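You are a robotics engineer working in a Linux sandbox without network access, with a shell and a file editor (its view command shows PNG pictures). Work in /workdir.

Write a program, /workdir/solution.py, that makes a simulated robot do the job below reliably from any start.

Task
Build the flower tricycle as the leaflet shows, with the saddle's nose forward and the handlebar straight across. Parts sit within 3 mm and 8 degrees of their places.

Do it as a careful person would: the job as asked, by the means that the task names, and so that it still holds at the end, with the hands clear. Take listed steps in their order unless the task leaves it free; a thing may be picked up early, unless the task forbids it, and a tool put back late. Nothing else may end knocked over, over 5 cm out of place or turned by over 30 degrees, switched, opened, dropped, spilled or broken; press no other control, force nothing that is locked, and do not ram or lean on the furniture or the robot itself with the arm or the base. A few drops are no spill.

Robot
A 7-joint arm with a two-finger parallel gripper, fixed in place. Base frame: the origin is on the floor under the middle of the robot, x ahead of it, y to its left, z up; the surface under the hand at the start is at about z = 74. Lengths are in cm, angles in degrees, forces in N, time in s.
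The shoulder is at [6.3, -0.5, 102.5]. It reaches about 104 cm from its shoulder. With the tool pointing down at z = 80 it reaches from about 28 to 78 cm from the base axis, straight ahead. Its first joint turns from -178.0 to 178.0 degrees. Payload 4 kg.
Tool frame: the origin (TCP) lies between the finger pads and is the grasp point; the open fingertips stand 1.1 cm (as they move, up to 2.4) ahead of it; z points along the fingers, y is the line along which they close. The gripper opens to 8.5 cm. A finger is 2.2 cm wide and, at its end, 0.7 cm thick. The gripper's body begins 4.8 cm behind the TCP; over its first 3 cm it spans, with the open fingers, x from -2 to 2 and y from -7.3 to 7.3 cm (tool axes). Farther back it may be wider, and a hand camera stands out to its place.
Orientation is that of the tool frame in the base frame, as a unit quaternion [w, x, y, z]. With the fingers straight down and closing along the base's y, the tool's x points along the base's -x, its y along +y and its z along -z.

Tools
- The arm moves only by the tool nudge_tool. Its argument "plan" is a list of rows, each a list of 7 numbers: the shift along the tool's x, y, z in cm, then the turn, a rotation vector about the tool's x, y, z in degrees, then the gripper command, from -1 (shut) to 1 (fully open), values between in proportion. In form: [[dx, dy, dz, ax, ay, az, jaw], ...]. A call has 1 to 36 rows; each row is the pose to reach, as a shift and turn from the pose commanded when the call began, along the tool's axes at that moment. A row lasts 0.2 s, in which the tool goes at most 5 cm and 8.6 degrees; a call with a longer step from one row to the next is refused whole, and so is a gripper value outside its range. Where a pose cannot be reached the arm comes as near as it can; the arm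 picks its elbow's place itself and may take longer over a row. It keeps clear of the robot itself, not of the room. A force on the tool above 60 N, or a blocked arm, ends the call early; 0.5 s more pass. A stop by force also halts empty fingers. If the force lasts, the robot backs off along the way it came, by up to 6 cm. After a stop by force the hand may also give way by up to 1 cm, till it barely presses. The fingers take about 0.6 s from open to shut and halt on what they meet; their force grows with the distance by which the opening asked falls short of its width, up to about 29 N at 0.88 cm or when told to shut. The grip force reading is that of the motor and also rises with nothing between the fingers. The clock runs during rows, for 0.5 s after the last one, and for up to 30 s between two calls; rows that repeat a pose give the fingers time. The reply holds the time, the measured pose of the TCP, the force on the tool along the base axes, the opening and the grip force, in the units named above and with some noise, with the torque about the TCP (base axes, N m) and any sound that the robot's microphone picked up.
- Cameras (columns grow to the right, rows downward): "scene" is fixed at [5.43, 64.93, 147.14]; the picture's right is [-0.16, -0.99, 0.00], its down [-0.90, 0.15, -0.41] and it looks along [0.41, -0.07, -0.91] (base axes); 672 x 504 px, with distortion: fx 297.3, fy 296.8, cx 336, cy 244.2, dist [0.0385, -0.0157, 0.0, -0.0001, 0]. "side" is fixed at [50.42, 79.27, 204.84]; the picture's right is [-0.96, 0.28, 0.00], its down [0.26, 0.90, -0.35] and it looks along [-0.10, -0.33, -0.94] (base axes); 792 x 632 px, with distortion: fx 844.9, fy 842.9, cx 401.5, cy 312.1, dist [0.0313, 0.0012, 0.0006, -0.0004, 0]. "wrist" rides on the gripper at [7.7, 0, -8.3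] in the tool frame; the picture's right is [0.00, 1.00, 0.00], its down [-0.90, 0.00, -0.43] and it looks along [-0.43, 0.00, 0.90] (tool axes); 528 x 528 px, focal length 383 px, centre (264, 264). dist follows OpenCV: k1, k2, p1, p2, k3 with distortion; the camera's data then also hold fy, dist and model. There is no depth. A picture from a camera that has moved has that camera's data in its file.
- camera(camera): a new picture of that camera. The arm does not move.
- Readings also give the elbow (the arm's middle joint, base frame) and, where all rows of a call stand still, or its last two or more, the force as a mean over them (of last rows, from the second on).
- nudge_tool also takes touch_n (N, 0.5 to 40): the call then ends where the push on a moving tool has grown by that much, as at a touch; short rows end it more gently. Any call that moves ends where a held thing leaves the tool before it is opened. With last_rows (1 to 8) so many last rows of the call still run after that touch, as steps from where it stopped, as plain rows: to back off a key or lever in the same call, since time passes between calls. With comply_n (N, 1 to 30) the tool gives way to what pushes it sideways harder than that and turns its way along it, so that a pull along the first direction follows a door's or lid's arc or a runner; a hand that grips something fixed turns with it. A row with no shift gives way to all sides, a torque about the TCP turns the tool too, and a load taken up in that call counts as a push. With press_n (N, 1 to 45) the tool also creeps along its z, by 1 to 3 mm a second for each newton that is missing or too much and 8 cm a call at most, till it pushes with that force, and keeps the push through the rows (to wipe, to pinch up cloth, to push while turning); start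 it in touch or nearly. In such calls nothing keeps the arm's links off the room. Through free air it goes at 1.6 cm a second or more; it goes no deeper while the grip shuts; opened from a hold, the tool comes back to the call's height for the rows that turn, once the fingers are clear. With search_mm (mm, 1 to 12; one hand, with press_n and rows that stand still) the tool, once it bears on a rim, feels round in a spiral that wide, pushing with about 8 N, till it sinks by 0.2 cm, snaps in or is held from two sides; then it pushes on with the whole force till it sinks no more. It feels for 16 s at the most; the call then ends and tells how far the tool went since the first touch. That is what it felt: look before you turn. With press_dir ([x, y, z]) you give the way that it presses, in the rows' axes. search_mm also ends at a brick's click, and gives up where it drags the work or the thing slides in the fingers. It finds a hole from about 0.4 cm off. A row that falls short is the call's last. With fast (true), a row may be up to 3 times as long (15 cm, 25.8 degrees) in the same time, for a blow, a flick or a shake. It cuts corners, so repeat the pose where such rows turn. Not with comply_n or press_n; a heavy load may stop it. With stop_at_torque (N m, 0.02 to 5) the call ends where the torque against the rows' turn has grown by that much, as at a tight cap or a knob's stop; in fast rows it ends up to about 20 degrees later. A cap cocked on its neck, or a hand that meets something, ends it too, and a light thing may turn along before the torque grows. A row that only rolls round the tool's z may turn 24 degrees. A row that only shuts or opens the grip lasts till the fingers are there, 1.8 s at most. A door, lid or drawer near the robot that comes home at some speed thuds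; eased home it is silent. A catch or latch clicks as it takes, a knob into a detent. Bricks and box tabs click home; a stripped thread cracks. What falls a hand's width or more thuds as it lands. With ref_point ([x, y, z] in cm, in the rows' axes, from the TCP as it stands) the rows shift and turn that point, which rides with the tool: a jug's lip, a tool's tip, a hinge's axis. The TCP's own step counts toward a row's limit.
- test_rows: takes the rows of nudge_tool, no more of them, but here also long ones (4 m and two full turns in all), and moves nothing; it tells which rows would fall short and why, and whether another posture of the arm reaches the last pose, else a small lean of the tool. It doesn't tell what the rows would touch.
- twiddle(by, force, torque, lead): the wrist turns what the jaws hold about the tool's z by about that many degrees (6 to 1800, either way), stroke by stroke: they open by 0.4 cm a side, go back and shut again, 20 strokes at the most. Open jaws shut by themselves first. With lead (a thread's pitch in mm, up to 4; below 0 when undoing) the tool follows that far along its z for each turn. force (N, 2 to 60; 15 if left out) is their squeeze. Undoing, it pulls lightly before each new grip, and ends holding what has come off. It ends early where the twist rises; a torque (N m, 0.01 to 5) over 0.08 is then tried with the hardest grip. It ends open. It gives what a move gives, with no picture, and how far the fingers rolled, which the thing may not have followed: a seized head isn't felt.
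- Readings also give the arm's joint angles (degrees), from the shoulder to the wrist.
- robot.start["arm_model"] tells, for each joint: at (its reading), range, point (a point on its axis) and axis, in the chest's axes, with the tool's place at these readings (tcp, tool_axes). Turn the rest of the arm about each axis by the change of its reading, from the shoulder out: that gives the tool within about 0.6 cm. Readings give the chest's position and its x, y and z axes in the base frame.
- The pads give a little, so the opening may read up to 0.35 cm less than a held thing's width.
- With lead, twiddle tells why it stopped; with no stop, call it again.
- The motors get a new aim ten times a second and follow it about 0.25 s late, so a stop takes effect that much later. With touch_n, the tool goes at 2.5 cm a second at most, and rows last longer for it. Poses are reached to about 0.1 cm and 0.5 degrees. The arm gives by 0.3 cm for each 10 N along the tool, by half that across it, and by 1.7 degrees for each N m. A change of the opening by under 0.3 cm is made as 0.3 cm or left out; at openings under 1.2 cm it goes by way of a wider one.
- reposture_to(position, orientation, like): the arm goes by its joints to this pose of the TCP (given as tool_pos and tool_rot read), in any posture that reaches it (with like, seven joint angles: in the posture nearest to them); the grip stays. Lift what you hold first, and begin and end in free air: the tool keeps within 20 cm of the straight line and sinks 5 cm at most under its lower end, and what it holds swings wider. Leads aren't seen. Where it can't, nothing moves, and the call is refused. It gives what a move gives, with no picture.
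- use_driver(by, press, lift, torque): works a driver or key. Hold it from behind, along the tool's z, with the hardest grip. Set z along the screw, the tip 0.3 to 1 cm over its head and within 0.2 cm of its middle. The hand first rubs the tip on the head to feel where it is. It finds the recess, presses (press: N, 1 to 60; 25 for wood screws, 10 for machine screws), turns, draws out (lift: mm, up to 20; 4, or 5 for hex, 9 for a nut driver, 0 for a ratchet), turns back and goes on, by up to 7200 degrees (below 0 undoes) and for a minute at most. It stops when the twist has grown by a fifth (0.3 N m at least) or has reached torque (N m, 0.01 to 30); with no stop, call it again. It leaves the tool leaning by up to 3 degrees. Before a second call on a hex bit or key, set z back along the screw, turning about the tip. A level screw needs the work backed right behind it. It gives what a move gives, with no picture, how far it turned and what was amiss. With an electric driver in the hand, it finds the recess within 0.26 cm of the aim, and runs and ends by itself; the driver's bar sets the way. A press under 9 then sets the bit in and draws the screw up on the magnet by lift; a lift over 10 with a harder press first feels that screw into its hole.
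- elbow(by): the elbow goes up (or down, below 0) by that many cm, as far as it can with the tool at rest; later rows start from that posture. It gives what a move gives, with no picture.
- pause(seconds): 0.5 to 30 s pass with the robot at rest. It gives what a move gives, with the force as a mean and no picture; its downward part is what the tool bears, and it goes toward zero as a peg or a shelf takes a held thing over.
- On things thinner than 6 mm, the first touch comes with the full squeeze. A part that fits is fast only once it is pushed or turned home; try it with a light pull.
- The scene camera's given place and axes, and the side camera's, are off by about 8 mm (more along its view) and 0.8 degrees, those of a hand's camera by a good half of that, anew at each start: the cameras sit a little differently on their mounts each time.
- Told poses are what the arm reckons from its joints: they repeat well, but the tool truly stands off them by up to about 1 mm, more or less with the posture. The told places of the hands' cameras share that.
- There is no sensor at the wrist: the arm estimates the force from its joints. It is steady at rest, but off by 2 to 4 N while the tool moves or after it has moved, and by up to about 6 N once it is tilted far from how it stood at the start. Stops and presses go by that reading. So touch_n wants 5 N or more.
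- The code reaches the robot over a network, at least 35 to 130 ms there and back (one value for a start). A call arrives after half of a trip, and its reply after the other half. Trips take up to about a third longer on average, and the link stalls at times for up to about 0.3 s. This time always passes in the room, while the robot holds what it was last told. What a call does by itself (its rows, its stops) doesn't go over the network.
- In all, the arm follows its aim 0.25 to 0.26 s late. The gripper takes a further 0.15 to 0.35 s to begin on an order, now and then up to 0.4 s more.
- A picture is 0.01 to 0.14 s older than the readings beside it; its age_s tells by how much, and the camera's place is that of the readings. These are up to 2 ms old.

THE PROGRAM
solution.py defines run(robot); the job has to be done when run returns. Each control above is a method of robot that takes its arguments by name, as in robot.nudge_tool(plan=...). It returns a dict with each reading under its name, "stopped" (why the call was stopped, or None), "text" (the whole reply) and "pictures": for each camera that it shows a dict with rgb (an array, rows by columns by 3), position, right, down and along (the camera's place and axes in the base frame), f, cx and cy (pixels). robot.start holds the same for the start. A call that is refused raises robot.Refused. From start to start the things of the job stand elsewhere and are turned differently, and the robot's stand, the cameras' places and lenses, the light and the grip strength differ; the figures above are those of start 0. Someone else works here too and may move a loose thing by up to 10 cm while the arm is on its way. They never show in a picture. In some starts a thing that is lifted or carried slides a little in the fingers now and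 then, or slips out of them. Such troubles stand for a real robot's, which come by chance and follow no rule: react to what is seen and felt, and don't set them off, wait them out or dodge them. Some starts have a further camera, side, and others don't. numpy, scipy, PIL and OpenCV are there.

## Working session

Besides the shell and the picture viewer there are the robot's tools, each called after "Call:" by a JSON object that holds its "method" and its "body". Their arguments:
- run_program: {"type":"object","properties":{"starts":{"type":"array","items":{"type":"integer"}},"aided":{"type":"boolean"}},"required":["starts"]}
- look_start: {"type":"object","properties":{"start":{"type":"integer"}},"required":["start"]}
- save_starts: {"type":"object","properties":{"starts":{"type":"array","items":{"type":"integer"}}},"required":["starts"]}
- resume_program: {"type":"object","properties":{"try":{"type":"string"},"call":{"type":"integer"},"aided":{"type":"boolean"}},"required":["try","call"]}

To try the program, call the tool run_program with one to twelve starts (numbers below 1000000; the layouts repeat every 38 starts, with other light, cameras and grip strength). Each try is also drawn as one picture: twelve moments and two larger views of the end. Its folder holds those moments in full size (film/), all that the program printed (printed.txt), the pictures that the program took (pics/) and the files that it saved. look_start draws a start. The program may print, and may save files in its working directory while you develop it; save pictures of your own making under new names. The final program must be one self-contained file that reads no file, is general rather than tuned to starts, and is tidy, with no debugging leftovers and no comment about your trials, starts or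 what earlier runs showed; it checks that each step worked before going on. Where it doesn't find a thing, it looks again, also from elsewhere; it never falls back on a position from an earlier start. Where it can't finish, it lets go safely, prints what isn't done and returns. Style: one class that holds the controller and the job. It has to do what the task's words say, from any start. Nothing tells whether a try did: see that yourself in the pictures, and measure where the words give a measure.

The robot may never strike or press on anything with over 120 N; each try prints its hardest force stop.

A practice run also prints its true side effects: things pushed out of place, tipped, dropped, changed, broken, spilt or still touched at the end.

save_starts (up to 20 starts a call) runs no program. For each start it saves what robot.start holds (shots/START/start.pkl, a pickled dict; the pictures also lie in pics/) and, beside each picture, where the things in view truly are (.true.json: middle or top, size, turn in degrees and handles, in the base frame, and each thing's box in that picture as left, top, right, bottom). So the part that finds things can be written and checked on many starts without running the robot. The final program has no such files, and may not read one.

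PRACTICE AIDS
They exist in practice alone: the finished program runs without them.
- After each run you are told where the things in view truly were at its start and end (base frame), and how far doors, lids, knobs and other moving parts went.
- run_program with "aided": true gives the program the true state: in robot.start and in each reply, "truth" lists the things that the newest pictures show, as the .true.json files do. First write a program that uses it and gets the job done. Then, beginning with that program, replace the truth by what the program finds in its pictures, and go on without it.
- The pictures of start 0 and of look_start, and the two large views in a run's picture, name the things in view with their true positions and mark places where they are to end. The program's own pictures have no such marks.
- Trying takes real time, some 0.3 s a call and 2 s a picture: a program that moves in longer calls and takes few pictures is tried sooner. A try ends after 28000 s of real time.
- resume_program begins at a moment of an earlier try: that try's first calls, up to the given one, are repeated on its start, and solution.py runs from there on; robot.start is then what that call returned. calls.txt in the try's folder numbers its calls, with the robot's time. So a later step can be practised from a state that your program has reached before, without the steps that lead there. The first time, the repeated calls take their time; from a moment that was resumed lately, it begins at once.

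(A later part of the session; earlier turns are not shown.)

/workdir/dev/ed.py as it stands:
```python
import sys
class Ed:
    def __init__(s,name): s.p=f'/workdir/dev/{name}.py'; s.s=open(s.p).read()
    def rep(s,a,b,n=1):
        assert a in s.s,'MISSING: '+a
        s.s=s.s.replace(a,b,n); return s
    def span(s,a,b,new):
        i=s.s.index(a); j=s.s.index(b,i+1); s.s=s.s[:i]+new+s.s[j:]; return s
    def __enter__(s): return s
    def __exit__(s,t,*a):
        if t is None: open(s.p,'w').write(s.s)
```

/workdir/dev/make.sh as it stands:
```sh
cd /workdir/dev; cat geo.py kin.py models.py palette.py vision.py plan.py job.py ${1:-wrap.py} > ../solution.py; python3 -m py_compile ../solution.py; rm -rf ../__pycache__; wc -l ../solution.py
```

```bash
cd /workdir; cat dev/models.py dev/plan.py
```

```text
# ---------------------------------------------------------------- the kit (each part's z is along its peg or axis)

def peg(length, radius, tip, colour, drawn=True):
    return lathe([(-length, tip), (-length + 1.9 * (radius - tip), radius), (0, radius)], colour, drawn=drawn)


def knob(low, high, radius, below, above, colour, **placing):
    """A cylinder with rounded edges."""
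    return lathe([(low, radius - below), (low + 0.3 * below, radius - 0.3 * below), (low + below, radius),
                  (high - above, radius), (high - 0.3 * above, radius - 0.3 * above), (high, radius - above)],
                 colour, **placing)


REAR, FRONT, SEAT, HEAD = (-8.81, 0, 6.13), (8.72, 0, 6.02), (-2.0, 0, 10.8), (2.8, 0, 13.0)
BOARD, PLATFORM, PEG_Y, PIN_Y, HUB_Y, EYE_Y = 1.4, 7.9, 1.95, 7.61, 5.47, 2.6
SPINS = [pose(rotation=Z * spin) for spin in range(0, 360, 15)]
HOLDER_TOP, BLOCK_TOP, RACK_PITCH, RACK_AXIS, REST_AXIS = 3.4, 2.42, 6.5, 5.1, 2.1


def frame_pieces():
    rear, front = np.array(REAR), np.array(FRONT)
    fork = np.array([HEAD[0], 0, 9.26])
    pieces = [slab(rounded(13.97, 6.75, 2.15), 0, BOARD, 'walnut'),
              lathe([(-8.6, 0.33), (-8.2, 0.5), (8.2, 0.5), (8.6, 0.33)], 'wood', rear, Y),
              rod(rear - 3.86 * Y, rear + 3.86 * Y, 0.77, 'gold'), rod((REAR[0], 0, BOARD), rear, 0.5, 'gold'),
              box((REAR[0] - 2, REAR[0] + 2), (-3.5, 3.5), (PLATFORM - 0.3, PLATFORM), 'pale'),
              rod((SEAT[0], 0, BOARD), SEAT, 0.68, 'gold'), hole(SEAT, Z, 0.365),
              rod((HEAD[0], 0, 8.7), HEAD, 0.68, 'gold'), hole(HEAD, Z, 0.365),
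              rod(rear, (SEAT[0], 0, 6.2), 0.5, 'gold'), rod((SEAT[0], 0, 6.2), (HEAD[0], 0, 9.64), 0.5, 'gold'),
              rod(fork - 2.6 * Y, fork + 2.6 * Y, 0.47, 'gold'),
              rod(front - 1.7 * Y, front - EYE_Y * Y, 1.12, 'gold', 24),
              rod(front + 1.7 * Y, front + 3.15 * Y, 1.12, 'gold', 24)]
    for side in (-1, 1):
        stud = np.array([REAR[0], side * PEG_Y, PLATFORM])
        pieces += [rod(stud, stud + Z, 0.32, 'wood'), hole(rear + [0, side * PIN_Y, 0.48], Z, 0.2),
                   rod(fork + side * 2.155 * Y, front + [-0.7, side * 2.155, 0.4], 0.395, 'gold'),
                   box(FRONT[0] + side * 2.81 + np.array([-0.45, 0.45]), (-1.36, 1.36), (BOARD, 2.0), 'walnut')]
    return pieces


def saddle_pieces():
    def outline(inset):
        arcs = [((1.9, 0.28), 0.27, 0, 71.5), ((-1.115, 0.68), 0.845, 71.5, 180),
                ((-1.115, -0.68), 0.845, 180, 288.5), ((1.9, -0.28), 0.27, 288.5, 360)]
        return [np.array(centre) + (radius - inset) * heading(a)[:2]
                for centre, radius, first, last in arcs for a in np.linspace(first, last, 5)]
    seat = [[(*p, z) for p in outline(inset)] for z, inset in [(0.65, 0.13), (0.78, 0), (1.62, 0), (1.76, 0.13)]]
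    return [peg(2.0, 0.346, 0.22, 'wood'), lathe([(0, 0.605), (0.65, 0.605)], 'gold'), loft(seat, 'black')]


def wheel_pieces():
    rim = lathe([(-0.69, 4.38), (-0.57, 4.49), (0.57, 4.49), (0.69, 4.38)], 'brown', count=48)
    faces = [lathe([(0.6, 3.76), (0.73, 3.76)], 'white', axis=side * Z, count=32) for side in (-1, 1)]
    return [rim, *faces, lathe([(-1.59, 1.0), (1.59, 1.0)], 'wood'), hole(1.59 * Z, Z, 0.56), hole(-1.59 * Z, -Z, 0.56)]


def holder_pieces():
    weave = slab(rounded(2.08, 4.0, 2.03), 0, 3.15, 'gold')
    weave.crease[:] = False
    return [weave, slab(rounded(1.83, 3.8, 1.82), 3.05, HOLDER_TOP, 'moss'),
            *[hole((0, side * PEG_Y, HOLDER_TOP), Z, 0.37) for side in (-1, 1)]]


def rack_pieces():
    pieces = [box((-4.5, 4.5), (-9, 9), (0, 0.6), 'wood')]
    for k in (-1, 0, 1):
        pieces += [box((-3.3, 3.3), k * RACK_PITCH + side * np.array([0.78, 1.3]), (0.6, 2.0), 'wood', False)
                   for side in (-1, 1)]
    return pieces


def rest_pieces():
    """The axle's rest; the axle lies along x with the inner face of its head at x = 1.15."""
    pieces = [box((-4, 4), (-2, 2), (0, 0.3), 'wood'), box((1.8, 2.5), (-1.6, 1.6), (0.3, 1.1), 'wood', False),
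              box((-2.95, -2.25), (-1.6, 1.6), (0.3, 1.6), 'wood', False)]
    return pieces + [box((x, x + 0.6), (side * 0.55, side * 1.05), (0.3, 2.2), 'wood', False)
                     for x in (-0.05, -3.55) for side in (-1, 1)]


def leaflet_pieces():
    """The leaflet leans back along its y."""
    sheet = [[(-21, y, z), (21, y, z), (21, y + 0.2, z), (-21, y + 0.2, z)] for y, z in [(-9.65, 0), (3.8, 26.5)]]
    prop = [[(-15, a, z), (15, a, z), (15, b, z), (-15, b, z)] for a, b, z in [(-8, 9.65, 0), (0.5, 1.0, 19)]]
    return [loft(sheet, 'print'), loft(prop, 'white', False)]


def finger_shape(opening):
    """What the hand's camera sees of the fingers."""
    boxes = hand_boxes(opening, opening)[:FINGER_BOXES // 2]
    return shape([box(xs, side * np.maximum(ys, opening / 2), zs, 'black', False)
                  for xs, ys, zs in boxes.transpose(0, 2, 1) for side in (-1, 1)])


def strip_shape(opening):
    """The light strips on the edges of the finger pads, on which the hand's camera is checked."""
    tip = fingertip(opening)
    return shape([box((1.1, 1.11), side * (opening / 2 + np.array([0.19, 0.7])), (tip - 3.76, tip - 0.33), 'any')
                  for side in (-1, 1)])


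def surface_of(body, spacing):
    """Points spread over the outside of a shape, with their normals and colours; each stands for spacing squared."""
    chance = np.random.default_rng(0)
    points, normals, colours = [], [], []
    for piece in body.pieces:
        if not len(piece.quads):
            continue
        a, b, c, d, normal = piece.quads.transpose(1, 0, 2)
        ends = np.cumsum(np.linalg.norm(np.cross(d - a, c - b), axis=1) / 2) / spacing ** 2
        k = np.searchsorted(ends, np.arange(0.5, ends[-1]))
        order = np.arange(len(k))[:, None] + chance.integers(1000)
        u, v = order * 0.7548777 % 1, order * 0.5698403 % 1
        first, second = (np.linalg.norm(e[k], axis=1, keepdims=True) + 1e-6 for e in (b - a, d - c))
        v = (np.sqrt(first ** 2 + v * (second ** 2 - first ** 2) + 1e-12) - first + 1e-6 * v) / (second - first + 1e-6)
        v = np.clip(np.where(np.abs(second - first) < 1e-3, order * 0.5698403 % 1, v), 0, 1)
        points.append((a[k] + u * (b - a)[k]) * (1 - v) + (c[k] + u * (d - c)[k]) * v)
        normals.append(normal[k])
        colours += [piece.colour] * len(k)
    points, normals = np.vstack(points), np.vstack(normals)
    depth = np.maximum.reduceat((points + 0.01 * normals) @ body.planes[:, :3].T - body.planes[:, 3], body.firsts, axis=1)
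    outside = depth.min(1) > 0
    return SimpleNamespace(points=points[outside], normals=normals[outside], colours=np.array(colours)[outside],
                           area=spacing ** 2)


def rest_pose(body, up, height=None, yaws=range(0, 360, 15), handy=False):
    """A way to lie on a level top at z = 0: the direction in the shape that points up, and its origin's height.

    Where the shape's z isn't upright, its peg points along x. Parts are put aside only in handy rests."""
    up = unit(up)
    rotation = axes_from(up, -Z if abs(up[2]) < 0.99 else X).T
    lowest = (body.corners @ up).min()
    return SimpleNamespace(pose=pose(Z * (-lowest if height is None else height), rotation), up=up, yaws=yaws, handy=handy)


def leaning(way, degrees):
    return np.asarray(way) * math.sin(math.radians(degrees)) + Z * math.cos(math.radians(degrees))


def flat_grip(middle, closing, width, across, sizes, cost=0.0):
    """A grip on two opposite faces; the patch is what the pads should cover, across and along them."""
    grid = np.linspace(-1, 1, 5)
    patch = [a * sizes[0] * np.asarray(across) + b * sizes[1] * np.cross(closing, across) for a in grid for b in grid]
    return SimpleNamespace(middle=np.array(middle, float), closing=np.array(closing, float), width=width,
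                           patch=np.array(patch), cost=cost)


def rod_grips(middle, axis, width, half_length, cost=0.0):
    """The grips from all sides on a round piece."""
    return [flat_grip(middle, turn(axis * spin) @ X, width, axis, (half_length, 0), cost) for spin in range(0, 180, 15)]


def describe_handling(kit):
    """Adds the key colours and their area, the rests, the grips, and the turns that leave each part the same."""
    half, once, side = range(0, 180, 15), [0], heading(71.5)
    flanks = [-side, -side * [1, -1, 1]]
    spins, halves = SPINS, SPINS[::12]
    handling = {
        'leaflet': (['print'], 500, [dict(up=Z)], [], []),
        'frame': (['walnut'], 250, [dict(up=Z)],
                  [flat_grip(np.subtract(top, 1.3 * Z), Y, 1.36, Z, (1.0, 0), k) for k, top in enumerate((SEAT, HEAD))], []),
        'block': (['wood'], 250, [dict(up=Z, yaws=half)], [], []),
        'rack': (['wood'], 70, [dict(up=Z, yaws=half)], [], []),
        'rest': (['wood'], 16, [dict(up=Z)], [], []),
        'wheel': (['brown', 'white'], 20,
                  [dict(up=X, height=RACK_AXIS, yaws=half), dict(up=X, yaws=half, handy=True), dict(up=Z, yaws=once),
                   dict(up=leaning(X, 15), yaws=range(0, 360, 30))],
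                  [flat_grip(radius * heading(a), Z, 1.46, heading(a), (0.9, 0.8), cost)
                   for a in range(0, 360, 15) for radius, cost in ((2.55, 0), (3.25, 1.5))]
                  + [g for z in (-1.2, 1.2) for g in rod_grips(z * Z, Z, 2.0, 0.35, 4)],
                  [flip @ spin for flip in (np.eye(4), pose(rotation=X * 180)) for spin in spins]),
        'pin': (['red'], 2.5,
                [dict(up=X, handy=True), dict(up=Z, height=BLOCK_TOP, yaws=once), dict(up=Z, yaws=once),
                 dict(up=-Z, yaws=once)],
                [*rod_grips(1.55 * Z, Z, 1.58, 0.43), flat_grip(0.3 * Z, Z, 3.99, X, (0.15, 0.15), 4)], spins),
        'axle': (['blue'], 3.4, [dict(up=X, height=REST_AXIS), dict(up=leaning(X, 83), handy=True), dict(up=-Z, yaws=once)],
                 rod_grips(1.05 * Z, Z, 1.99, 0.5), spins),
        'holder': (['moss', 'gold'], 26,
                   [dict(up=Z, yaws=half, handy=True), dict(up=X), dict(up=-Z, yaws=half)],
                   [flat_grip(2.3 * Z, X, 3.86, Y, (0.8, 0.9)), flat_grip(1.1 * Z, X, 3.86, Y, (0.8, 0.9), 1),
                    flat_grip(1.7 * Z, Y, 7.7, X, (0.1, 1.0), 4)], halves),
        'rose': (['rose', 'stem'], 9.5,
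                 [dict(up=Z, yaws=once), dict(up=Z, height=BLOCK_TOP, yaws=once), dict(up=-Z, yaws=once),
                  dict(up=leaning(X, 64), handy=True), dict(up=leaning(X, 85), handy=True)],
                 rod_grips(1.5 * Z, Z, 3.35, 0.55), spins),
        'saddle': (['black'], 6.5,
                   [dict(up=Z, height=BLOCK_TOP), dict(up=-Z), dict(up=X, handy=True), dict(up=-X)]
                   + [dict(up=leaning(flank, tilt), handy=tilt == 90) for flank in flanks for tilt in (90, 72)],
                   [flat_grip((0.105, 0, 1.2), X, 4.13, Y, (0.28, 0.42)),
                    flat_grip((-1.115, 0, 1.2), Y, 3.05, X, (0, 0.42), 1),
                    *[flat_grip((0.12, k * 0.29, 1.2), heading(-k * 17.7), 4.28, Z, (0.42, 0), 1.5) for k in (-1, 1)],
                    *[flat_grip((*at, 1.2), Z, 1.11, X, (0.3, 0.3), 3) for at in [(1.5, 0), (-1.2, 1), (-1.2, -1)]]],
                   [np.eye(4)]),
        'handlebar': (['gold'], 9,
                      [dict(up=Z, height=BLOCK_TOP, yaws=half), dict(up=X, handy=True)],
                      [flat_grip(3.1 * Z, X, 1.18, Y, (0.8, 0.5)), *rod_grips(1.4 * Z, Z, 1.19, 0.8, 3)], halves)}
    for kind, (keys, area, rests, grips, alike) in handling.items():
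        body = kit[kind]
        body.keys, body.key_area, body.grips, body.alike = keys, area, grips, alike or [np.eye(4)]
        body.is_part, body.round = bool(alike), len(alike) > 2
        body.rests = [rest_pose(body, **rest) for rest in rests]


def make_kit():
    caps = [knob(3.16, 4.38, 0.72, 0.1, 0.25, 'white', at=3.39 * Z, axis=side * Y) for side in (-1, 1)]
    kit = {
        'frame': frame_pieces(), 'wheel': wheel_pieces(), 'saddle': saddle_pieces(), 'rack': rack_pieces(),
        'rest': rest_pieces(), 'leaflet': leaflet_pieces(),
        'pin': [peg(1.7, 0.175, 0.06, 'brass'), lathe([(0, 0.405), (0.71, 0.405)], 'red'),
                knob(0.71, 2.29, 0.79, 0.41, 0.31, 'red')],
        'axle': [peg(5.2, 0.503, 0.27, 'wood'), knob(0, 1.87, 0.995, 0.4, 0.3, 'blue')],
        'rose': [peg(2.0, 0.335, 0.19, 'stem'), lathe([(0, 0.6), (0.4, 1.12)], 'stem'),
                 lathe([(0.4, 1.05), (0.6, 1.3), (0.95, 1.57), (1.99, 1.78), (2.4, 0.85)], 'rose')],
        'holder': holder_pieces(),
        'handlebar': [peg(2.0, 0.346, 0.22, 'wood'), rod((0, 0, 0), 3.39 * Z, 0.595, 'gold'),
                      rod((0, -3.16, 3.39), (0, 3.16, 3.39), 0.585, 'gold'), *caps],
        'block': [box((-10, 10), (-7, 7), (0, BLOCK_TOP), 'wood')]}
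    kit = {kind: shape(pieces) for kind, pieces in kit.items()}
    for body in kit.values():
        body.skin = surface_of(body, body.radius / 14)
        body.cloud = np.vstack([surface_of(body, max(0.3, body.radius / 30)).points, body.corners])
    describe_handling(kit)
    return kit


def make_slot(name, kind, place, axis, way, stroke):
    """A part's seat on the frame, the way that it goes in, and how far."""
    return SimpleNamespace(name=name, kind=kind, seat=pose(place, axes_from(axis, X)), way=np.array(way, float),
                           stroke=stroke, part=None, misses=0)


def make_steps():
    """The leaflet's steps in their order."""
    rear, front, sides = np.array(REAR), np.array(FRONT), (('left', 1), ('right', -1))
    return [*[make_slot(f'{name} rear wheel', 'wheel', rear + side * HUB_Y * Y, Y, -side * Y, 4.7) for name, side in sides],
            *[make_slot(f'{name} linchpin', 'pin', rear + [0, side * PIN_Y, 0.5], Z, -Z, 1.7) for name, side in sides],
            make_slot('front wheel', 'wheel', (FRONT[0], 0, BOARD + 4.49), Y, -Z, 2.3),
            make_slot('front axle', 'axle', front - EYE_Y * Y, -Y, Y, 5.2),
            make_slot('flower holder', 'holder', (REAR[0], 0, PLATFORM), Z, -Z, 1.0),
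            *[make_slot(f'{name} rose', 'rose', (REAR[0], side * PEG_Y, PLATFORM + HOLDER_TOP), Z, -Z, 2.0)
              for name, side in sides],
            make_slot('saddle', 'saddle', SEAT, Z, -Z, 2.0), make_slot('handlebar', 'handlebar', HEAD, Z, -Z, 2.0)]


# ---------------------------------------------------------------- grasps

STAND = [(16, z) for z in range(72, 93, 2)] + [(12, 94), (9, 97)]  # radii and heights of the robot's own stand
SPARE = 1.1  # how much wider than the part the jaws stand as they go round it


def levelled(body, T):
    """For a round part, the same pose spun about its axis so that its y is level."""
    if not body.round or abs(T[2, 2]) > 0.99:
        return T
    return pose(T[:3, 3], axes_from(T[:3, 2], Z))


@functools.cache
def hand_corners(width):
    corners = corners_of(hand_boxes(width, min(width + SPARE, 8.5)))
    corners = corners[ConvexHull(corners).vertices]
    return np.column_stack([corners, np.ones(len(corners))])


def height_of(tools, width):
    """The height of the hand's lowest point, for tool poses [..., 4, 4]."""
    return (tools[..., 2, :] @ hand_corners(width).T).min(-1)


def tilt_cost(tools, width, table):
    """The cost of the hand's tilt, more where the camera gets low; endless where the hand would touch the table."""
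    tilt = np.degrees(np.arccos(np.clip(-tools[..., 2, 2], -1, 1)))
    cost = (tilt / 45) ** 2 + (np.maximum(0, -tools[..., 2, 0] - 0.55) / 0.2) ** 2
    return np.where((height_of(tools, width) > table + 0.1) & (tilt < 96), cost, np.inf)


def grasps_of(body, T, table):
    """The ways to take a part that lies at T: [(cost, tool pose in the part's frame, width)], cheapest first."""
    found = []
    down = -T[2, :3]
    for grip in body.grips:
        if abs(grip.closing @ down) > 0.6:
            continue
        steepest = unit(down - grip.closing * (grip.closing @ down))
        tip = fingertip(grip.width)
        for closing, swing in itertools.product((grip.closing, -grip.closing), np.arange(-75, 76, 7.5)):
            along = turn(closing * swing) @ steepest
            axes = np.column_stack([np.cross(closing, along), closing, along])
            offsets = np.array([(x, 0, depth - tip) for x in (0, -0.3, 0.3, -0.6, 0.6) for depth in (0.35, 0.7, 1.1)])
            tools = np.tile(pose(rotation=axes), (len(offsets), 1, 1))
            tools[:, :3, 3] = grip.middle + offsets @ axes.T
            offsets[:, 2] -= np.maximum(table + 0.22 - height_of(T @ tools, grip.width), 0) / (along @ down)
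            tools[:, :3, 3] = grip.middle + offsets @ axes.T
            patch = grip.patch @ axes - offsets[:, None]
            inset = np.minimum(1.1 - np.abs(patch[..., 0]), tip - patch[..., 2])
            covered = np.clip(inset / 0.4 + 0.2, 0, 1).mean(1)
            costs = grip.cost + 6 * (1 - covered) + 0.6 * np.abs(offsets[:, 0]) + tilt_cost(T @ tools, grip.width, table)
            found += [(costs[k], tools[k], grip.width) for k in np.unique(offsets.round(2), True, axis=0)[1]
                      if covered[k] > 0.3 and np.isfinite(costs[k])]
    return sorted(found, key=lambda f: f[0])


def swept(boxes, by):
    """Boxes that hold these ones all along a shift."""
    return boxes + np.array([np.minimum(by, 0), np.maximum(by, 0)])


def room_for(boxes, T, cloud):
    """The distance from each of the hand's boxes to the cloud, as far as it is under 2.5 cm."""
    local = T[:3, :3].T @ cloud.T - (T[:3, 3] @ T[:3, :3])[:, None]
    distances = []
    for group in (boxes[:FINGER_BOXES], boxes[FINGER_BOXES:]):
        near = ((local > group[:, 0].min(0)[:, None] - 2.5) & (local < group[:, 1].max(0)[:, None] + 2.5)).all(0)
        points = local[:, near]
        outside = np.maximum(np.maximum(group[:, 0, :, None] - points, points - group[:, 1, :, None]), 0)
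        distances.append(np.sqrt((outside ** 2).sum(1).min(1, initial=2.5 ** 2)))
    return np.concatenate(distances)


def crowding(cloud, placings, slack=0.0):
    """The cost of how close the hand comes to the cloud in these (boxes, pose) pairs; the fingers may come closest."""
    cost = 0.0
    for boxes, T in placings:
        distances = room_for(boxes, T, cloud) + slack
        fingers, body = distances[:FINGER_BOXES].min() - 0.12, distances[FINGER_BOXES:].min() - 0.5
        if min(fingers, body) < 0:
            return np.inf
        cost = max(cost, 5 * max(0, 1 - min(fingers, body) / 0.6) ** 2 + 1 - body / 2)
    return cost


def add_up(cost, more_costs, limit):
    """The sum of the costs, worked out only as long as it stays under the limit."""
    while cost < limit and (more := next(more_costs, None)) is not None:
        cost += more
    return cost


def key_of(numbers):
    return (numbers * 20).round().astype(int).tobytes()


def nearest_alike(body, T, near):
    """Of the poses in which a part looks as at T, the one turned least from near."""
    best = min((T @ same for same in body.alike), key=lambda A: gap(A, near)[1])
    return pose(best[:3, 3], axes_from(best[:3, 2], near[:3, 0])) if body.round else best
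```

Call:
{"method": "run_program", "body": {"starts": [11], "aided": true}}

```text
start 11: the program ran to its end; ended at 114 s after 36 calls; force stops 0; side effects: tc wheel front is still touched; picture: runs/014_start11/film.png
truly, at the start (base frame, cm): tricycle frame middle [41.8, 1.2, 80.5], turned -83.0 degrees; coiled paper wheel middle [32.4, 28.8, 79.1], turned -89.0 degrees; coiled paper wheel middle [38.9, 28.9, 79.1], turned -89.0 degrees; coiled paper wheel middle [45.4, 29.3, 79.1], turned -89.0 degrees; red linchpin middle [62.7, -0.1, 74.8], turned -103.0 degrees; orange paper rose middle [34.2, -31.4, 76.2], turned 177.0 degrees; red linchpin middle [44.5, -44.9, 74.8], turned -35.0 degrees; orange paper rose middle [66.6, -22.3, 76.2], turned 147.0 degrees; black saddle middle [60.6, -49.2, 75.2], turned -27.0 degrees; gold handlebar middle [54.0, -37.3, 77.5], turned -90.0 degrees; blue-headed axle middle [31.8, -20.2, 76.1], turned -60.0 degrees; woven flower holder middle [33.3, -39.0, 75.7], turned 36.0 degrees; wheel stand middle [38.9, 29.0, 75.0], turned -89.0 degrees; leaflet middle [78.0, 4.4, 87.3], turned -94.0 degrees
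truly, at the end (base frame, cm): tricycle frame middle [41.8, 1.2, 80.5], turned -83.0 degrees; coiled paper wheel middle [32.4, 28.8, 79.1], turned -89.0 degrees; coiled paper wheel middle [38.9, 28.9, 79.1], turned -89.0 degrees; coiled paper wheel middle [51.1, 11.1, 80.1], turned 96.0 degrees; red linchpin middle [62.7, -0.1, 74.8], turned -103.0 degrees; orange paper rose middle [34.2, -31.4, 76.2], turned 177.0 degrees; red linchpin middle [44.5, -44.9, 74.8], turned -35.0 degrees; orange paper rose middle [66.6, -22.3, 76.2], turned 147.0 degrees; black saddle middle [60.6, -49.2, 75.2], turned -27.0 degrees; gold handlebar middle [54.0, -37.3, 77.5], turned -90.0 degrees; blue-headed axle middle [31.8, -20.2, 76.1], turned -60.0 degrees; woven flower holder middle [33.3, -39.0, 75.7], turned 36.0 degrees; wheel stand middle [38.9, 29.0, 75.0], turned -89.0 degrees; leaflet middle [78.0, 4.4, 87.3], turned -94.0 degrees; axle rest middle [31.4, -20.5, 75.1], turned -60.0 degrees
~~~~^^^^
  File "solution.py", line 1796, in advance
    self.insert(plan)
    ~~~~~~~~~~~^^^^^^
  File "solution.py", line 1717, in insert
    self.push_home(plan, stops[-1])
    ~~~~~~~~~~~~~~^^^^^^^^^^^^^^^^^
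  File "solution.py", line 1732, in push_home
    for left, enough in [(slot.stroke - 1.7, 0)] * (level and short() > 3) + [(0, 0.2), (0, 0.45)]:
                        ~~~~~~~~~~~~~~~~~~~~~~~~~^~~~~~~~~~~~~~~~~~~~~~~~~
TypeError: can't multiply sequence by non-int of type 'numpy.bool'
```

```bash
cd /workdir/dev; python3 - <<'E'
from ed import Ed
with Ed('job') as e:
    e.rep("level = abs(way[2]) < 0.5\n", "level = bool(abs(way[2]) < 0.5)\n")
    e.rep("return (home - self.tool)[:3, 3] @ way", "return float((home - self.tool)[:3, 3] @ way)")
E
cd ..; sh dev/make.sh; cat dev/vision.py; cat dev/S dev/L dev/resume.py
```

```text
1901 ../solution.py


# ---------------------------------------------------------------- what the pictures show

def tones_of(rgb):
    """Each pixel as the logarithms of red over green, blue over green, and green."""
    red, green, blue = np.log(cv2.GaussianBlur(rgb.astype(np.float32), (0, 0), 0.6) + 10).transpose(2, 0, 1)
    return np.dstack([red - green, blue - green, green])


def table_tones(rgb):
    """The tones of the pixels that have the table's pale green."""
    tones = tones_of(rgb)[::4, ::4].reshape(-1, 3)
    greenness = -(tones[:, 0] + tones[:, 1]) / 2
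    return tones[(greenness > 0.04) & (greenness < 0.13) & (np.abs(tones[:, 0] - tones[:, 1]) < 0.17) & (tones[:, 2] > 4.4)]


def colour_maps(rgb, table_tone):
    """For each colour, how well each pixel fits it, from 0 to 255 (no other colour fits better)."""
    tones = tones_of(rgb) - np.float32(table_tone)
    misfit = {}
    for name, mean, (a, b, c, d, e, f) in PALETTE:
        whitened = cv2.transform(tones - np.float32(mean), np.float32([[a, b, c], [0, d, e], [0, 0, f]]))
        value = cv2.transform(whitened * whitened, np.full((1, 3), 0.5)) - math.log(a * d * f)
        misfit[name] = np.minimum(misfit.get(name, value), value)
    least = np.minimum.reduce([*misfit.values(), np.full(rgb.shape[:2], ODD_COLOUR, np.float32)])
    maps = {name: (255 * np.exp((least - value) / 2.5)).astype(np.uint8) for name, value in misfit.items()}
    grey = cv2.GaussianBlur(tones[..., 2], (0, 0), 1.0)
    busy = cv2.blur((grey < cv2.dilate(grey, np.ones((5, 5))) - 0.12).astype(np.float32), (41, 41))
    light = cv2.blur(np.float32(maps['white'] > 100), (41, 41))
    maps['print'] = np.uint8((busy > 0.12) & (light > 0.3) & (cv2.blur(maps['table'], (5, 5)) < 200)) * 255
    return maps


def camera_pose(picture):
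    left, _, right = np.linalg.svd(np.column_stack([picture['right'], picture['down'], picture['along']]))
    return pose(picture['position'], left @ right)


def view_of(picture, table_tone):
    """A picture of the hand's camera, made ready for measuring."""
    rgb = picture['rgb']
    return SimpleNamespace(rgb=rgb, soft=cv2.GaussianBlur(rgb.astype(np.float32), (0, 0), 0.7), focal=picture['f'],
                           centre=np.array([picture['cx'], picture['cy']]) - 0.5, colours=colour_maps(rgb, table_tone),
                           camera=camera_pose(picture), blockers=[], free=np.ones(rgb.shape[:2], np.uint8))


def pixels_of(view, points):
    seen = apply(inverse(view.camera), points)
    return seen[..., :2] / np.maximum(seen[..., 2:], 1e-3) * view.focal + view.centre


def ray_of(view, pixel):
    return view.camera[:3, :3] @ unit([*((pixel - view.centre) / view.focal), 1])


def cover(view, things):
    """Where the view is free of these (shape, pose) pairs."""
    free = np.ones(view.rgb.shape[:2], np.uint8)
    for body, T in things:
        for piece in body.pieces:
            points = apply(T, piece.quads[:, :4].reshape(-1, 3))
            points = points[(points - view.camera[:3, 3]) @ view.camera[:3, 2] > 1.5]
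            if len(points):
                cv2.fillConvexPoly(free, cv2.convexHull(pixels_of(view, points).round().astype(np.int32)), 0)
    return free


def unblocked(view, points, others, margin):
    clear = np.ones(len(points), bool)
    for body, T in [*view.blockers, *others]:
        back = inverse(T)
        clear[clear] = ~hidden(body, apply(back, points[clear]), apply(back, view.camera[:3, 3]), -margin)
    return clear


def skin_seen(body, T, view):
    """The points of the skin that face the camera unhidden, the area in pixels that each covers, and its colour."""
    skin, eye = body.skin, apply(inverse(T), view.camera[:3, 3])
    to_eye = eye - skin.points
    far = np.linalg.norm(to_eye, axis=1)
    areas = (to_eye * skin.normals).sum(1) / far ** 3 * skin.area * view.focal ** 2
    shown = areas > 0
    shown[shown] = ~hidden(body, skin.points[shown], eye)
    return apply(T, skin.points[shown]), areas[shown], skin.colours[shown]


def colour_fits(view, points, colours):
    """How well the picture has these colours at the points [..., point, 3], and which of them are in view."""
    pixels = pixels_of(view, points)
    shown = inside(view, pixels, 0)
    columns, rows = np.moveaxis(np.where(shown[..., None], pixels + 0.5, 0).astype(int), -1, 0)
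    fits = np.zeros(shown.shape)
    for colour in set(colours):
        own = colours == colour
        fits[..., own] = view.colours[colour][rows[..., own], columns[..., own]] / 255
    return fits, shown & (view.free[rows, columns] > 0)


def likeness(body, T, view, others=()):
    """The share of the shape that the view shows, and the share of that which has the right colours."""
    points, areas, colours = skin_seen(body, T, view)
    fits, shown = colour_fits(view, points, colours)
    shown[shown] = unblocked(view, points[shown], others, -0.05)
    return (areas @ shown) / max(areas.sum(), 1e-6), (areas @ (shown * fits)) / max(areas @ shown, 1e-6)


def evidence(body, T, views, shifts):
    """For each shift of the pose, the pixels that speak for the shape less those that speak against it."""
    total = np.zeros(len(shifts))
    for view in views:
        points, areas, colours = skin_seen(body, T, view)
        fits, shown = colour_fits(view, points + shifts[:, None], colours)
        total += (shown * (fits - 0.4)) @ areas
    return total


def turned(body, T, vector):
    """The pose turned about the shape's middle."""
    middle = apply(T, body.middle)
    return pose(middle, vector) @ shifted(T, -middle)


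def lattice(count, first=X, second=Y):
    steps = range(-count, count + 1)
    return np.array([a * first + b * second for a in steps for b in steps])


def climb(body, T, views, step, swing, plane=(X, Y)):
    """Slides and turns a pose in a plane to where the colours fit best: (evidence, pose)."""
    grid = lattice(2, *plane)
    for _ in range(3):
        turns = [turned(body, T, np.cross(*plane) * by) for by in (0, -swing, swing)]
        scores = np.array([evidence(body, A, views, grid * step) for A in turns])
        k, shift = np.unravel_index(scores.argmax(), scores.shape)
        T, step, swing = shifted(turns[k], grid[shift] * step), step / 2, swing / 2
    return scores.max(), T


def patches_of(view, colours, free, scale):
    """The middles and areas of the patches of these colours; scale is in pixels to the cm."""
    mask = np.uint8(np.maximum.reduce([view.colours[c] for c in colours]) > 200) * free
    mask = cv2.morphologyEx(mask, cv2.MORPH_OPEN, np.ones((3, 3)))
    mask = cv2.morphologyEx(mask, cv2.MORPH_CLOSE, np.ones((int(scale / 8) * 2 + 3,) * 2))
    _, _, stats, middles = cv2.connectedComponentsWithStats(mask)
    return list(zip(middles[1:], stats[1:, 4]))


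def on_level(view, pixel, height):
    """Where the pixel's ray comes down to this height."""
    ray, eye = ray_of(view, pixel), view.camera[:3, 3]
    return eye + ray * (height - eye[2]) / min(ray[2], -0.05)


def match(body, floors, view, pixel, views, wide=2):
    """The poses that fit best for a shape whose key colours show at this pixel, with their rests."""
    step = body.radius / 9
    grid = lattice(wide) * step
    found = []
    for rest in body.rests:
        tried = []
        for floor in floors:
            for yaw in rest.yaws:
                T = pose(Z * floor, Z * yaw) @ rest.pose
                T = shifted(T, on_level(view, pixel, T[2, 3]) - T[:3, 3])
                points, areas, colours = skin_seen(body, T, view)
                weights = areas * (np.isin(colours, body.keys) + 1e-3)
                key = weights @ points / weights.sum()
                T = shifted(T, on_level(view, pixel, key[2]) - key)
                scores = evidence(body, T, views, grid)
                tried.append((scores.max(), shifted(T, grid[scores.argmax()]), rest))
        found += sorted(tried, key=lambda f: -f[0])[:2]
    found = sorted(found, key=lambda f: -f[0])[:6]
    found = sorted([(*climb(body, T, views, step / 2, 8), rest) for _, T, rest in found], key=lambda f: -f[0])
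    return [(T, rest) for score, T, rest in found[:4] if score > max(0.7 * found[0][0], 0)]


def edge_offsets(view, pixels, normals, colours, outer, reach):
    """How far along each normal the picture has the edge, and how clear it is there.

    The normals point away from the shape; at its outline (outer) the shape's colour has to end at the edge."""
    steps = np.arange(-reach - 2.5, reach + 2.51, 0.5)
    lines = pixels[:, None] + steps[:, None] * normals[:, None]
    along = normals[:, None, ::-1] * [1, -1]
    profile = sum(sample(view.soft, lines + k * along) for k in (-1, 0, 1)) / 3
    slope = np.linalg.norm(profile[:, 6:-4] - profile[:, 4:-6], axis=2)
    own = np.ones(lines.shape[:2])
    for colour in set(colours) & set(view.colours):
        own[colours == colour] = sample(view.colours[colour], lines[colours == colour]) / 255
    within, without = (own[:, :-10] + own[:, 2:-8]) / 2, (own[:, 10:] + own[:, 8:-2]) / 2
    plausible = np.where(outer[:, None], (0.15 + within) * (1.3 - without), 0.6 * (0.15 + np.maximum(within, without)))
    steps = steps[5:-5]
    merit = np.sqrt(slope) * plausible * np.exp(-0.5 * (steps / (0.8 * reach)) ** 2)
    merit = np.where((slope[:, 1:-1] >= slope[:, 2:]) & (slope[:, 1:-1] > slope[:, :-2]), merit[:, 1:-1], 0)
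    k, line = merit.argmax(1) + 1, np.arange(len(merit))
    before, peak, after = slope[line, k - 1], slope[line, k], slope[line, k + 1]
    offsets = steps[k] + 0.25 * np.clip((before - after) / np.minimum(before - 2 * peak + after, -1e-6), -2, 2)
    return offsets, np.clip((peak - 3) / 9, 0, 1) * np.clip(2 * plausible[line, k], 0, 1) * (merit.max(1) > 0)


def edge_rows(body, T, view, reach, others):
    """For points on the shape's edges: their places, how a small move shifts them, their offsets and weights."""
    eye = view.camera[:3, 3]
    size = body.radius * view.focal / np.linalg.norm(apply(T, body.middle) - eye)
    edge, outer, points, outward = outline_of(body, apply(inverse(T), eye), np.clip(size / 25, 1.5, 4) / view.focal)
    points, outward = apply(T, points), outward @ T[:3, :3].T
    pixels, depths = pixels_of(view, points), (points - eye) @ view.camera[:3, 2]
    shown = inside(view, pixels, reach + 3) & (depths > 3)
    shown[shown] = unblocked(view, points[shown], others, 0.06)
    if not shown.any():
        return np.zeros((0, 3)), np.zeros((0, 6)), np.zeros(0), np.zeros(0)
    edge, outer, points, outward, pixels, depths = (a[shown] for a in (edge, outer, points, outward, pixels, depths))
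    across = outward @ view.camera[:3, :2]
    offsets, weights = edge_offsets(view, pixels, unit(across), body.edge_colours[edge], outer, reach)
    pull = outward * (view.focal / depths / np.linalg.norm(across, axis=1))[:, None]
    return points, np.hstack([pull, np.radians(np.cross(points - apply(T, body.middle), pull))]), offsets, weights


def difference(body, A, B):
    """The shift of the shape's middle and the turn that lead from pose B to pose A."""
    return np.concatenate([apply(A, body.middle) - apply(B, body.middle), turn_of(A[:3, :3] @ B[:3, :3].T)])


def fit(body, guess, views, spread, reaches, others=(), focus=None, expected=None):
    """Moves a pose till the shape's edges lie on those of the views.

    spread tells how far the pose may be from the expected one (three shifts, three turns, or their covariance).
    Edges near the point focus count most. Gives the pose, its covariance, and how many edge points were found
    (support) as a share of those in view (agreement)."""
    prior = np.linalg.inv(np.diag(np.square(spread)) if np.ndim(spread) == 1 else spread)
    expected, T = guess if expected is None else expected, guess
    for reach in reaches:
        points, rows, offsets, clear = map(np.concatenate, zip(*[edge_rows(body, T, v, reach, others) for v in views]))
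        base = clear / 4 if focus is None else clear / 4 / (1 + (np.linalg.norm(points - focus, axis=1) / 5) ** 2)
        stray, move = difference(body, T, expected), np.zeros(6)
        for width in (1, 0.5, 0.3, 0.2, 0.2):
            weights = base / (1 + ((offsets - rows @ move) / max(0.6, reach * width)) ** 2) ** 2
            information = rows.T @ (rows * weights[:, None]) + prior
            move = np.linalg.solve(information, rows.T @ (weights * offsets) - prior @ stray)
        T = shifted(turned(body, T, move[3:]), move[:3])
    support = clear @ np.exp(-0.5 * (offsets - rows @ move) ** 2)
    return SimpleNamespace(pose=T, covariance=np.linalg.inv(information), support=support,
                           agreement=support / max(len(clear), 1))


def best_agreeing(body, fits, view, others=()):
    """The first of the fits that suits the newest view about as well as the last one, made on that view alone."""
    alone = [fit(body, f.pose, [view], (1e-3,) * 6, (2,), others).agreement for f in fits]
    return next(f for f, agreement in zip(fits, alone) if agreement >= 0.85 * alone[-1])


def find_strips(view, opening):
    """Where the camera sees the fingers' light strips: [(place in its own frame, place in the tool frame)]."""
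    strips, tip, bare = strip_shape(opening), fingertip(opening), SimpleNamespace(**{**vars(view), 'blockers': []})
    marks = [(y, z, dy, 0) for y, dy in ((0.19, -1), (0.7, 1)) for z in (1.5, 2.0, 2.5, 3.0, 3.5)]
    marks += [(y, 3.76, 0, 1) for y in (0.3, 0.45, 0.6)]
    pairs = np.array([(1.1, side * (opening / 2 + y + out * dy), tip - z - out * dz)
                      for side in (-1, 1) for y, z, dy, dz in marks for out in (-0.09, 0.09)])
    shifts = np.mgrid[-1.3:1.3:0.08, -1:1:0.07, -1.6:1.6:0.1].reshape(3, -1).T
    light = sample(np.log(view.soft.mean(2) + 10), pixels_of(view, pairs + shifts[:, None]))
    contrast = np.clip(light[:, ::2] - light[:, 1::2], -0.3, 0.3).mean(1) - light[:, ::2].std(1)
    seen = max([fit(strips, pose(shifts[k]), [bare], (1, 1, 1, 0.5, 0.5, 0.7), (4, 3, 2, 2)) for k in contrast.argsort()[-4:]],
               key=lambda f: f.agreement)
    places = [strips.middle + side * 2.5 * Y for side in (-1, 1)]
    return [(apply(inverse(view.camera) @ seen.pose, p), p) for p in places if seen.agreement > 0.6]
#!/bin/sh
# S run : plans, troubles and pushes
grep -E "PLAN|MOUNTED|PRINT|REFUSED|END|touch_n': 8|press_n|heard|Error|stopped" /workdir/runs/$1/log.txt | awk -v a=${2:-0} '$1>=a' | sed 's/  */ /g' | cut -d' ' -f1,3- | cut -c1-${3:-260}
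#!/bin/sh
# L run from to : compact log
grep -v PICTURE /workdir/runs/$1/log.txt | awk -v a=${2:-0} -v b=${3:-99999} '$1>=a && $1<=b' | sed 's/ e\[[^]]*\]//; s/  */ /g' | cut -d' ' -f1,3- | cut -c1-${4:-220}
# python3 dev/resume.py run n : builds solution.py to go on from the last mark <= n
import pickle,sys,base64,os,numpy as np
run,n=sys.argv[1],int(sys.argv[2]); M=[]
with open(f'/workdir/runs/{run}/marks.pk','rb') as f:
    while True:
        try: M.append(pickle.load(f))
        except EOFError: break
st=[m for m in M if m['n']<=n][-1]
s0=pickle.load(open(f"/workdir/shots/{int(run.split('start')[1])%38}/start.pkl",'rb')); p=s0['pictures']['wrist']; p['rgb']=p['rgb'][::8,::8]; s0['pictures']={'wrist':p}
w=open('/workdir/dev/wrap.py').read().replace('RESUME = None',f'RESUME = {base64.b64encode(pickle.dumps(st))!r}\nSTART = {base64.b64encode(pickle.dumps(s0))!r}')
open('/workdir/dev/wrap_r.py','w').write(w); os.system('sh /workdir/dev/make.sh wrap_r.py'); print('resume at call',st['n'])
```

Call:
{"method": "run_program", "body": {"starts": [11], "aided": true}}

```text
start 11: the program ran to its end; ended at 476 s after 211 calls; force stops 0; side effects: none; picture: runs/015_start11/film.png
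truly, at the start (base frame, cm): tricycle frame middle [41.8, 1.2, 80.5], turned -83.0 degrees; coiled paper wheel middle [32.4, 28.8, 79.1], turned -89.0 degrees; coiled paper wheel middle [38.9, 28.9, 79.1], turned -89.0 degrees; coiled paper wheel middle [45.4, 29.3, 79.1], turned -89.0 degrees; red linchpin middle [62.7, -0.1, 74.8], turned -103.0 degrees; orange paper rose middle [34.2, -31.4, 76.2], turned 177.0 degrees; red linchpin middle [44.5, -44.9, 74.8], turned -35.0 degrees; orange paper rose middle [66.6, -22.3, 76.2], turned 147.0 degrees; black saddle middle [60.6, -49.2, 75.2], turned -27.0 degrees; gold handlebar middle [54.0, -37.3, 77.5], turned -90.0 degrees; blue-headed axle middle [31.8, -20.2, 76.1], turned -60.0 degrees; woven flower holder middle [33.3, -39.0, 75.7], turned 36.0 degrees; wheel stand middle [38.9, 29.0, 75.0], turned -89.0 degrees; leaflet middle [78.0, 4.4, 87.3], turned -94.0 degrees
truly, at the end (base frame, cm): tricycle frame middle [41.8, 1.2, 80.5], turned -83.0 degrees; coiled paper wheel middle [42.9, -7.4, 79.9], turned -83.0 degrees; coiled paper wheel middle [35.3, 9.3, 80.1], turned -83.0 degrees; coiled paper wheel middle [46.2, 10.6, 80.1], turned 97.0 degrees; red linchpin middle [33.2, 9.0, 80.9], turned 21.0 degrees; orange paper rose middle [34.2, -31.4, 76.2], turned 177.0 degrees; red linchpin middle [48.3, 10.9, 80.9], turned -173.0 degrees; orange paper rose middle [66.6, -22.3, 76.2], turned 147.0 degrees; black saddle middle [60.6, -49.2, 75.2], turned -27.0 degrees; gold handlebar middle [54.0, -37.3, 77.5], turned -90.0 degrees; blue-headed axle middle [41.8, -7.5, 79.9], turned -83.0 degrees; woven flower holder middle [33.3, -39.0, 75.7], turned 36.0 degrees; axle rest middle [31.4, -20.5,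 75.1], turned -60.0 degrees; pin block middle [50.0, -30.5, 75.2], turned -90.0 degrees; leaflet middle [78.0, 4.4, 87.3], turned -94.0 degrees; wheel stand middle [38.9, 29.0, 75.0], turned -89.0 degrees
210 flower holder: there is no way to bring a holder
210 flower holder: there is no way to bring a holder
210 flower holder: there is no way to bring a holder
210 flower holder: there is no way to bring a holder
210 flower holder: there is no way to bring a holder
210 flower holder: there is no way to bring a holder
210 flower holder: there is no way to bring a holder
210 flower holder: there is no way to bring a holder
210 flower holder: there is no way to bring a holder
210 flower holder: there is no way to bring a holder
210 flower holder: there is no way to bring a holder
210 flower holder: there is no way to bring a holder
211 Not done: flower holder, left rose, right rose, saddle, handlebar
```

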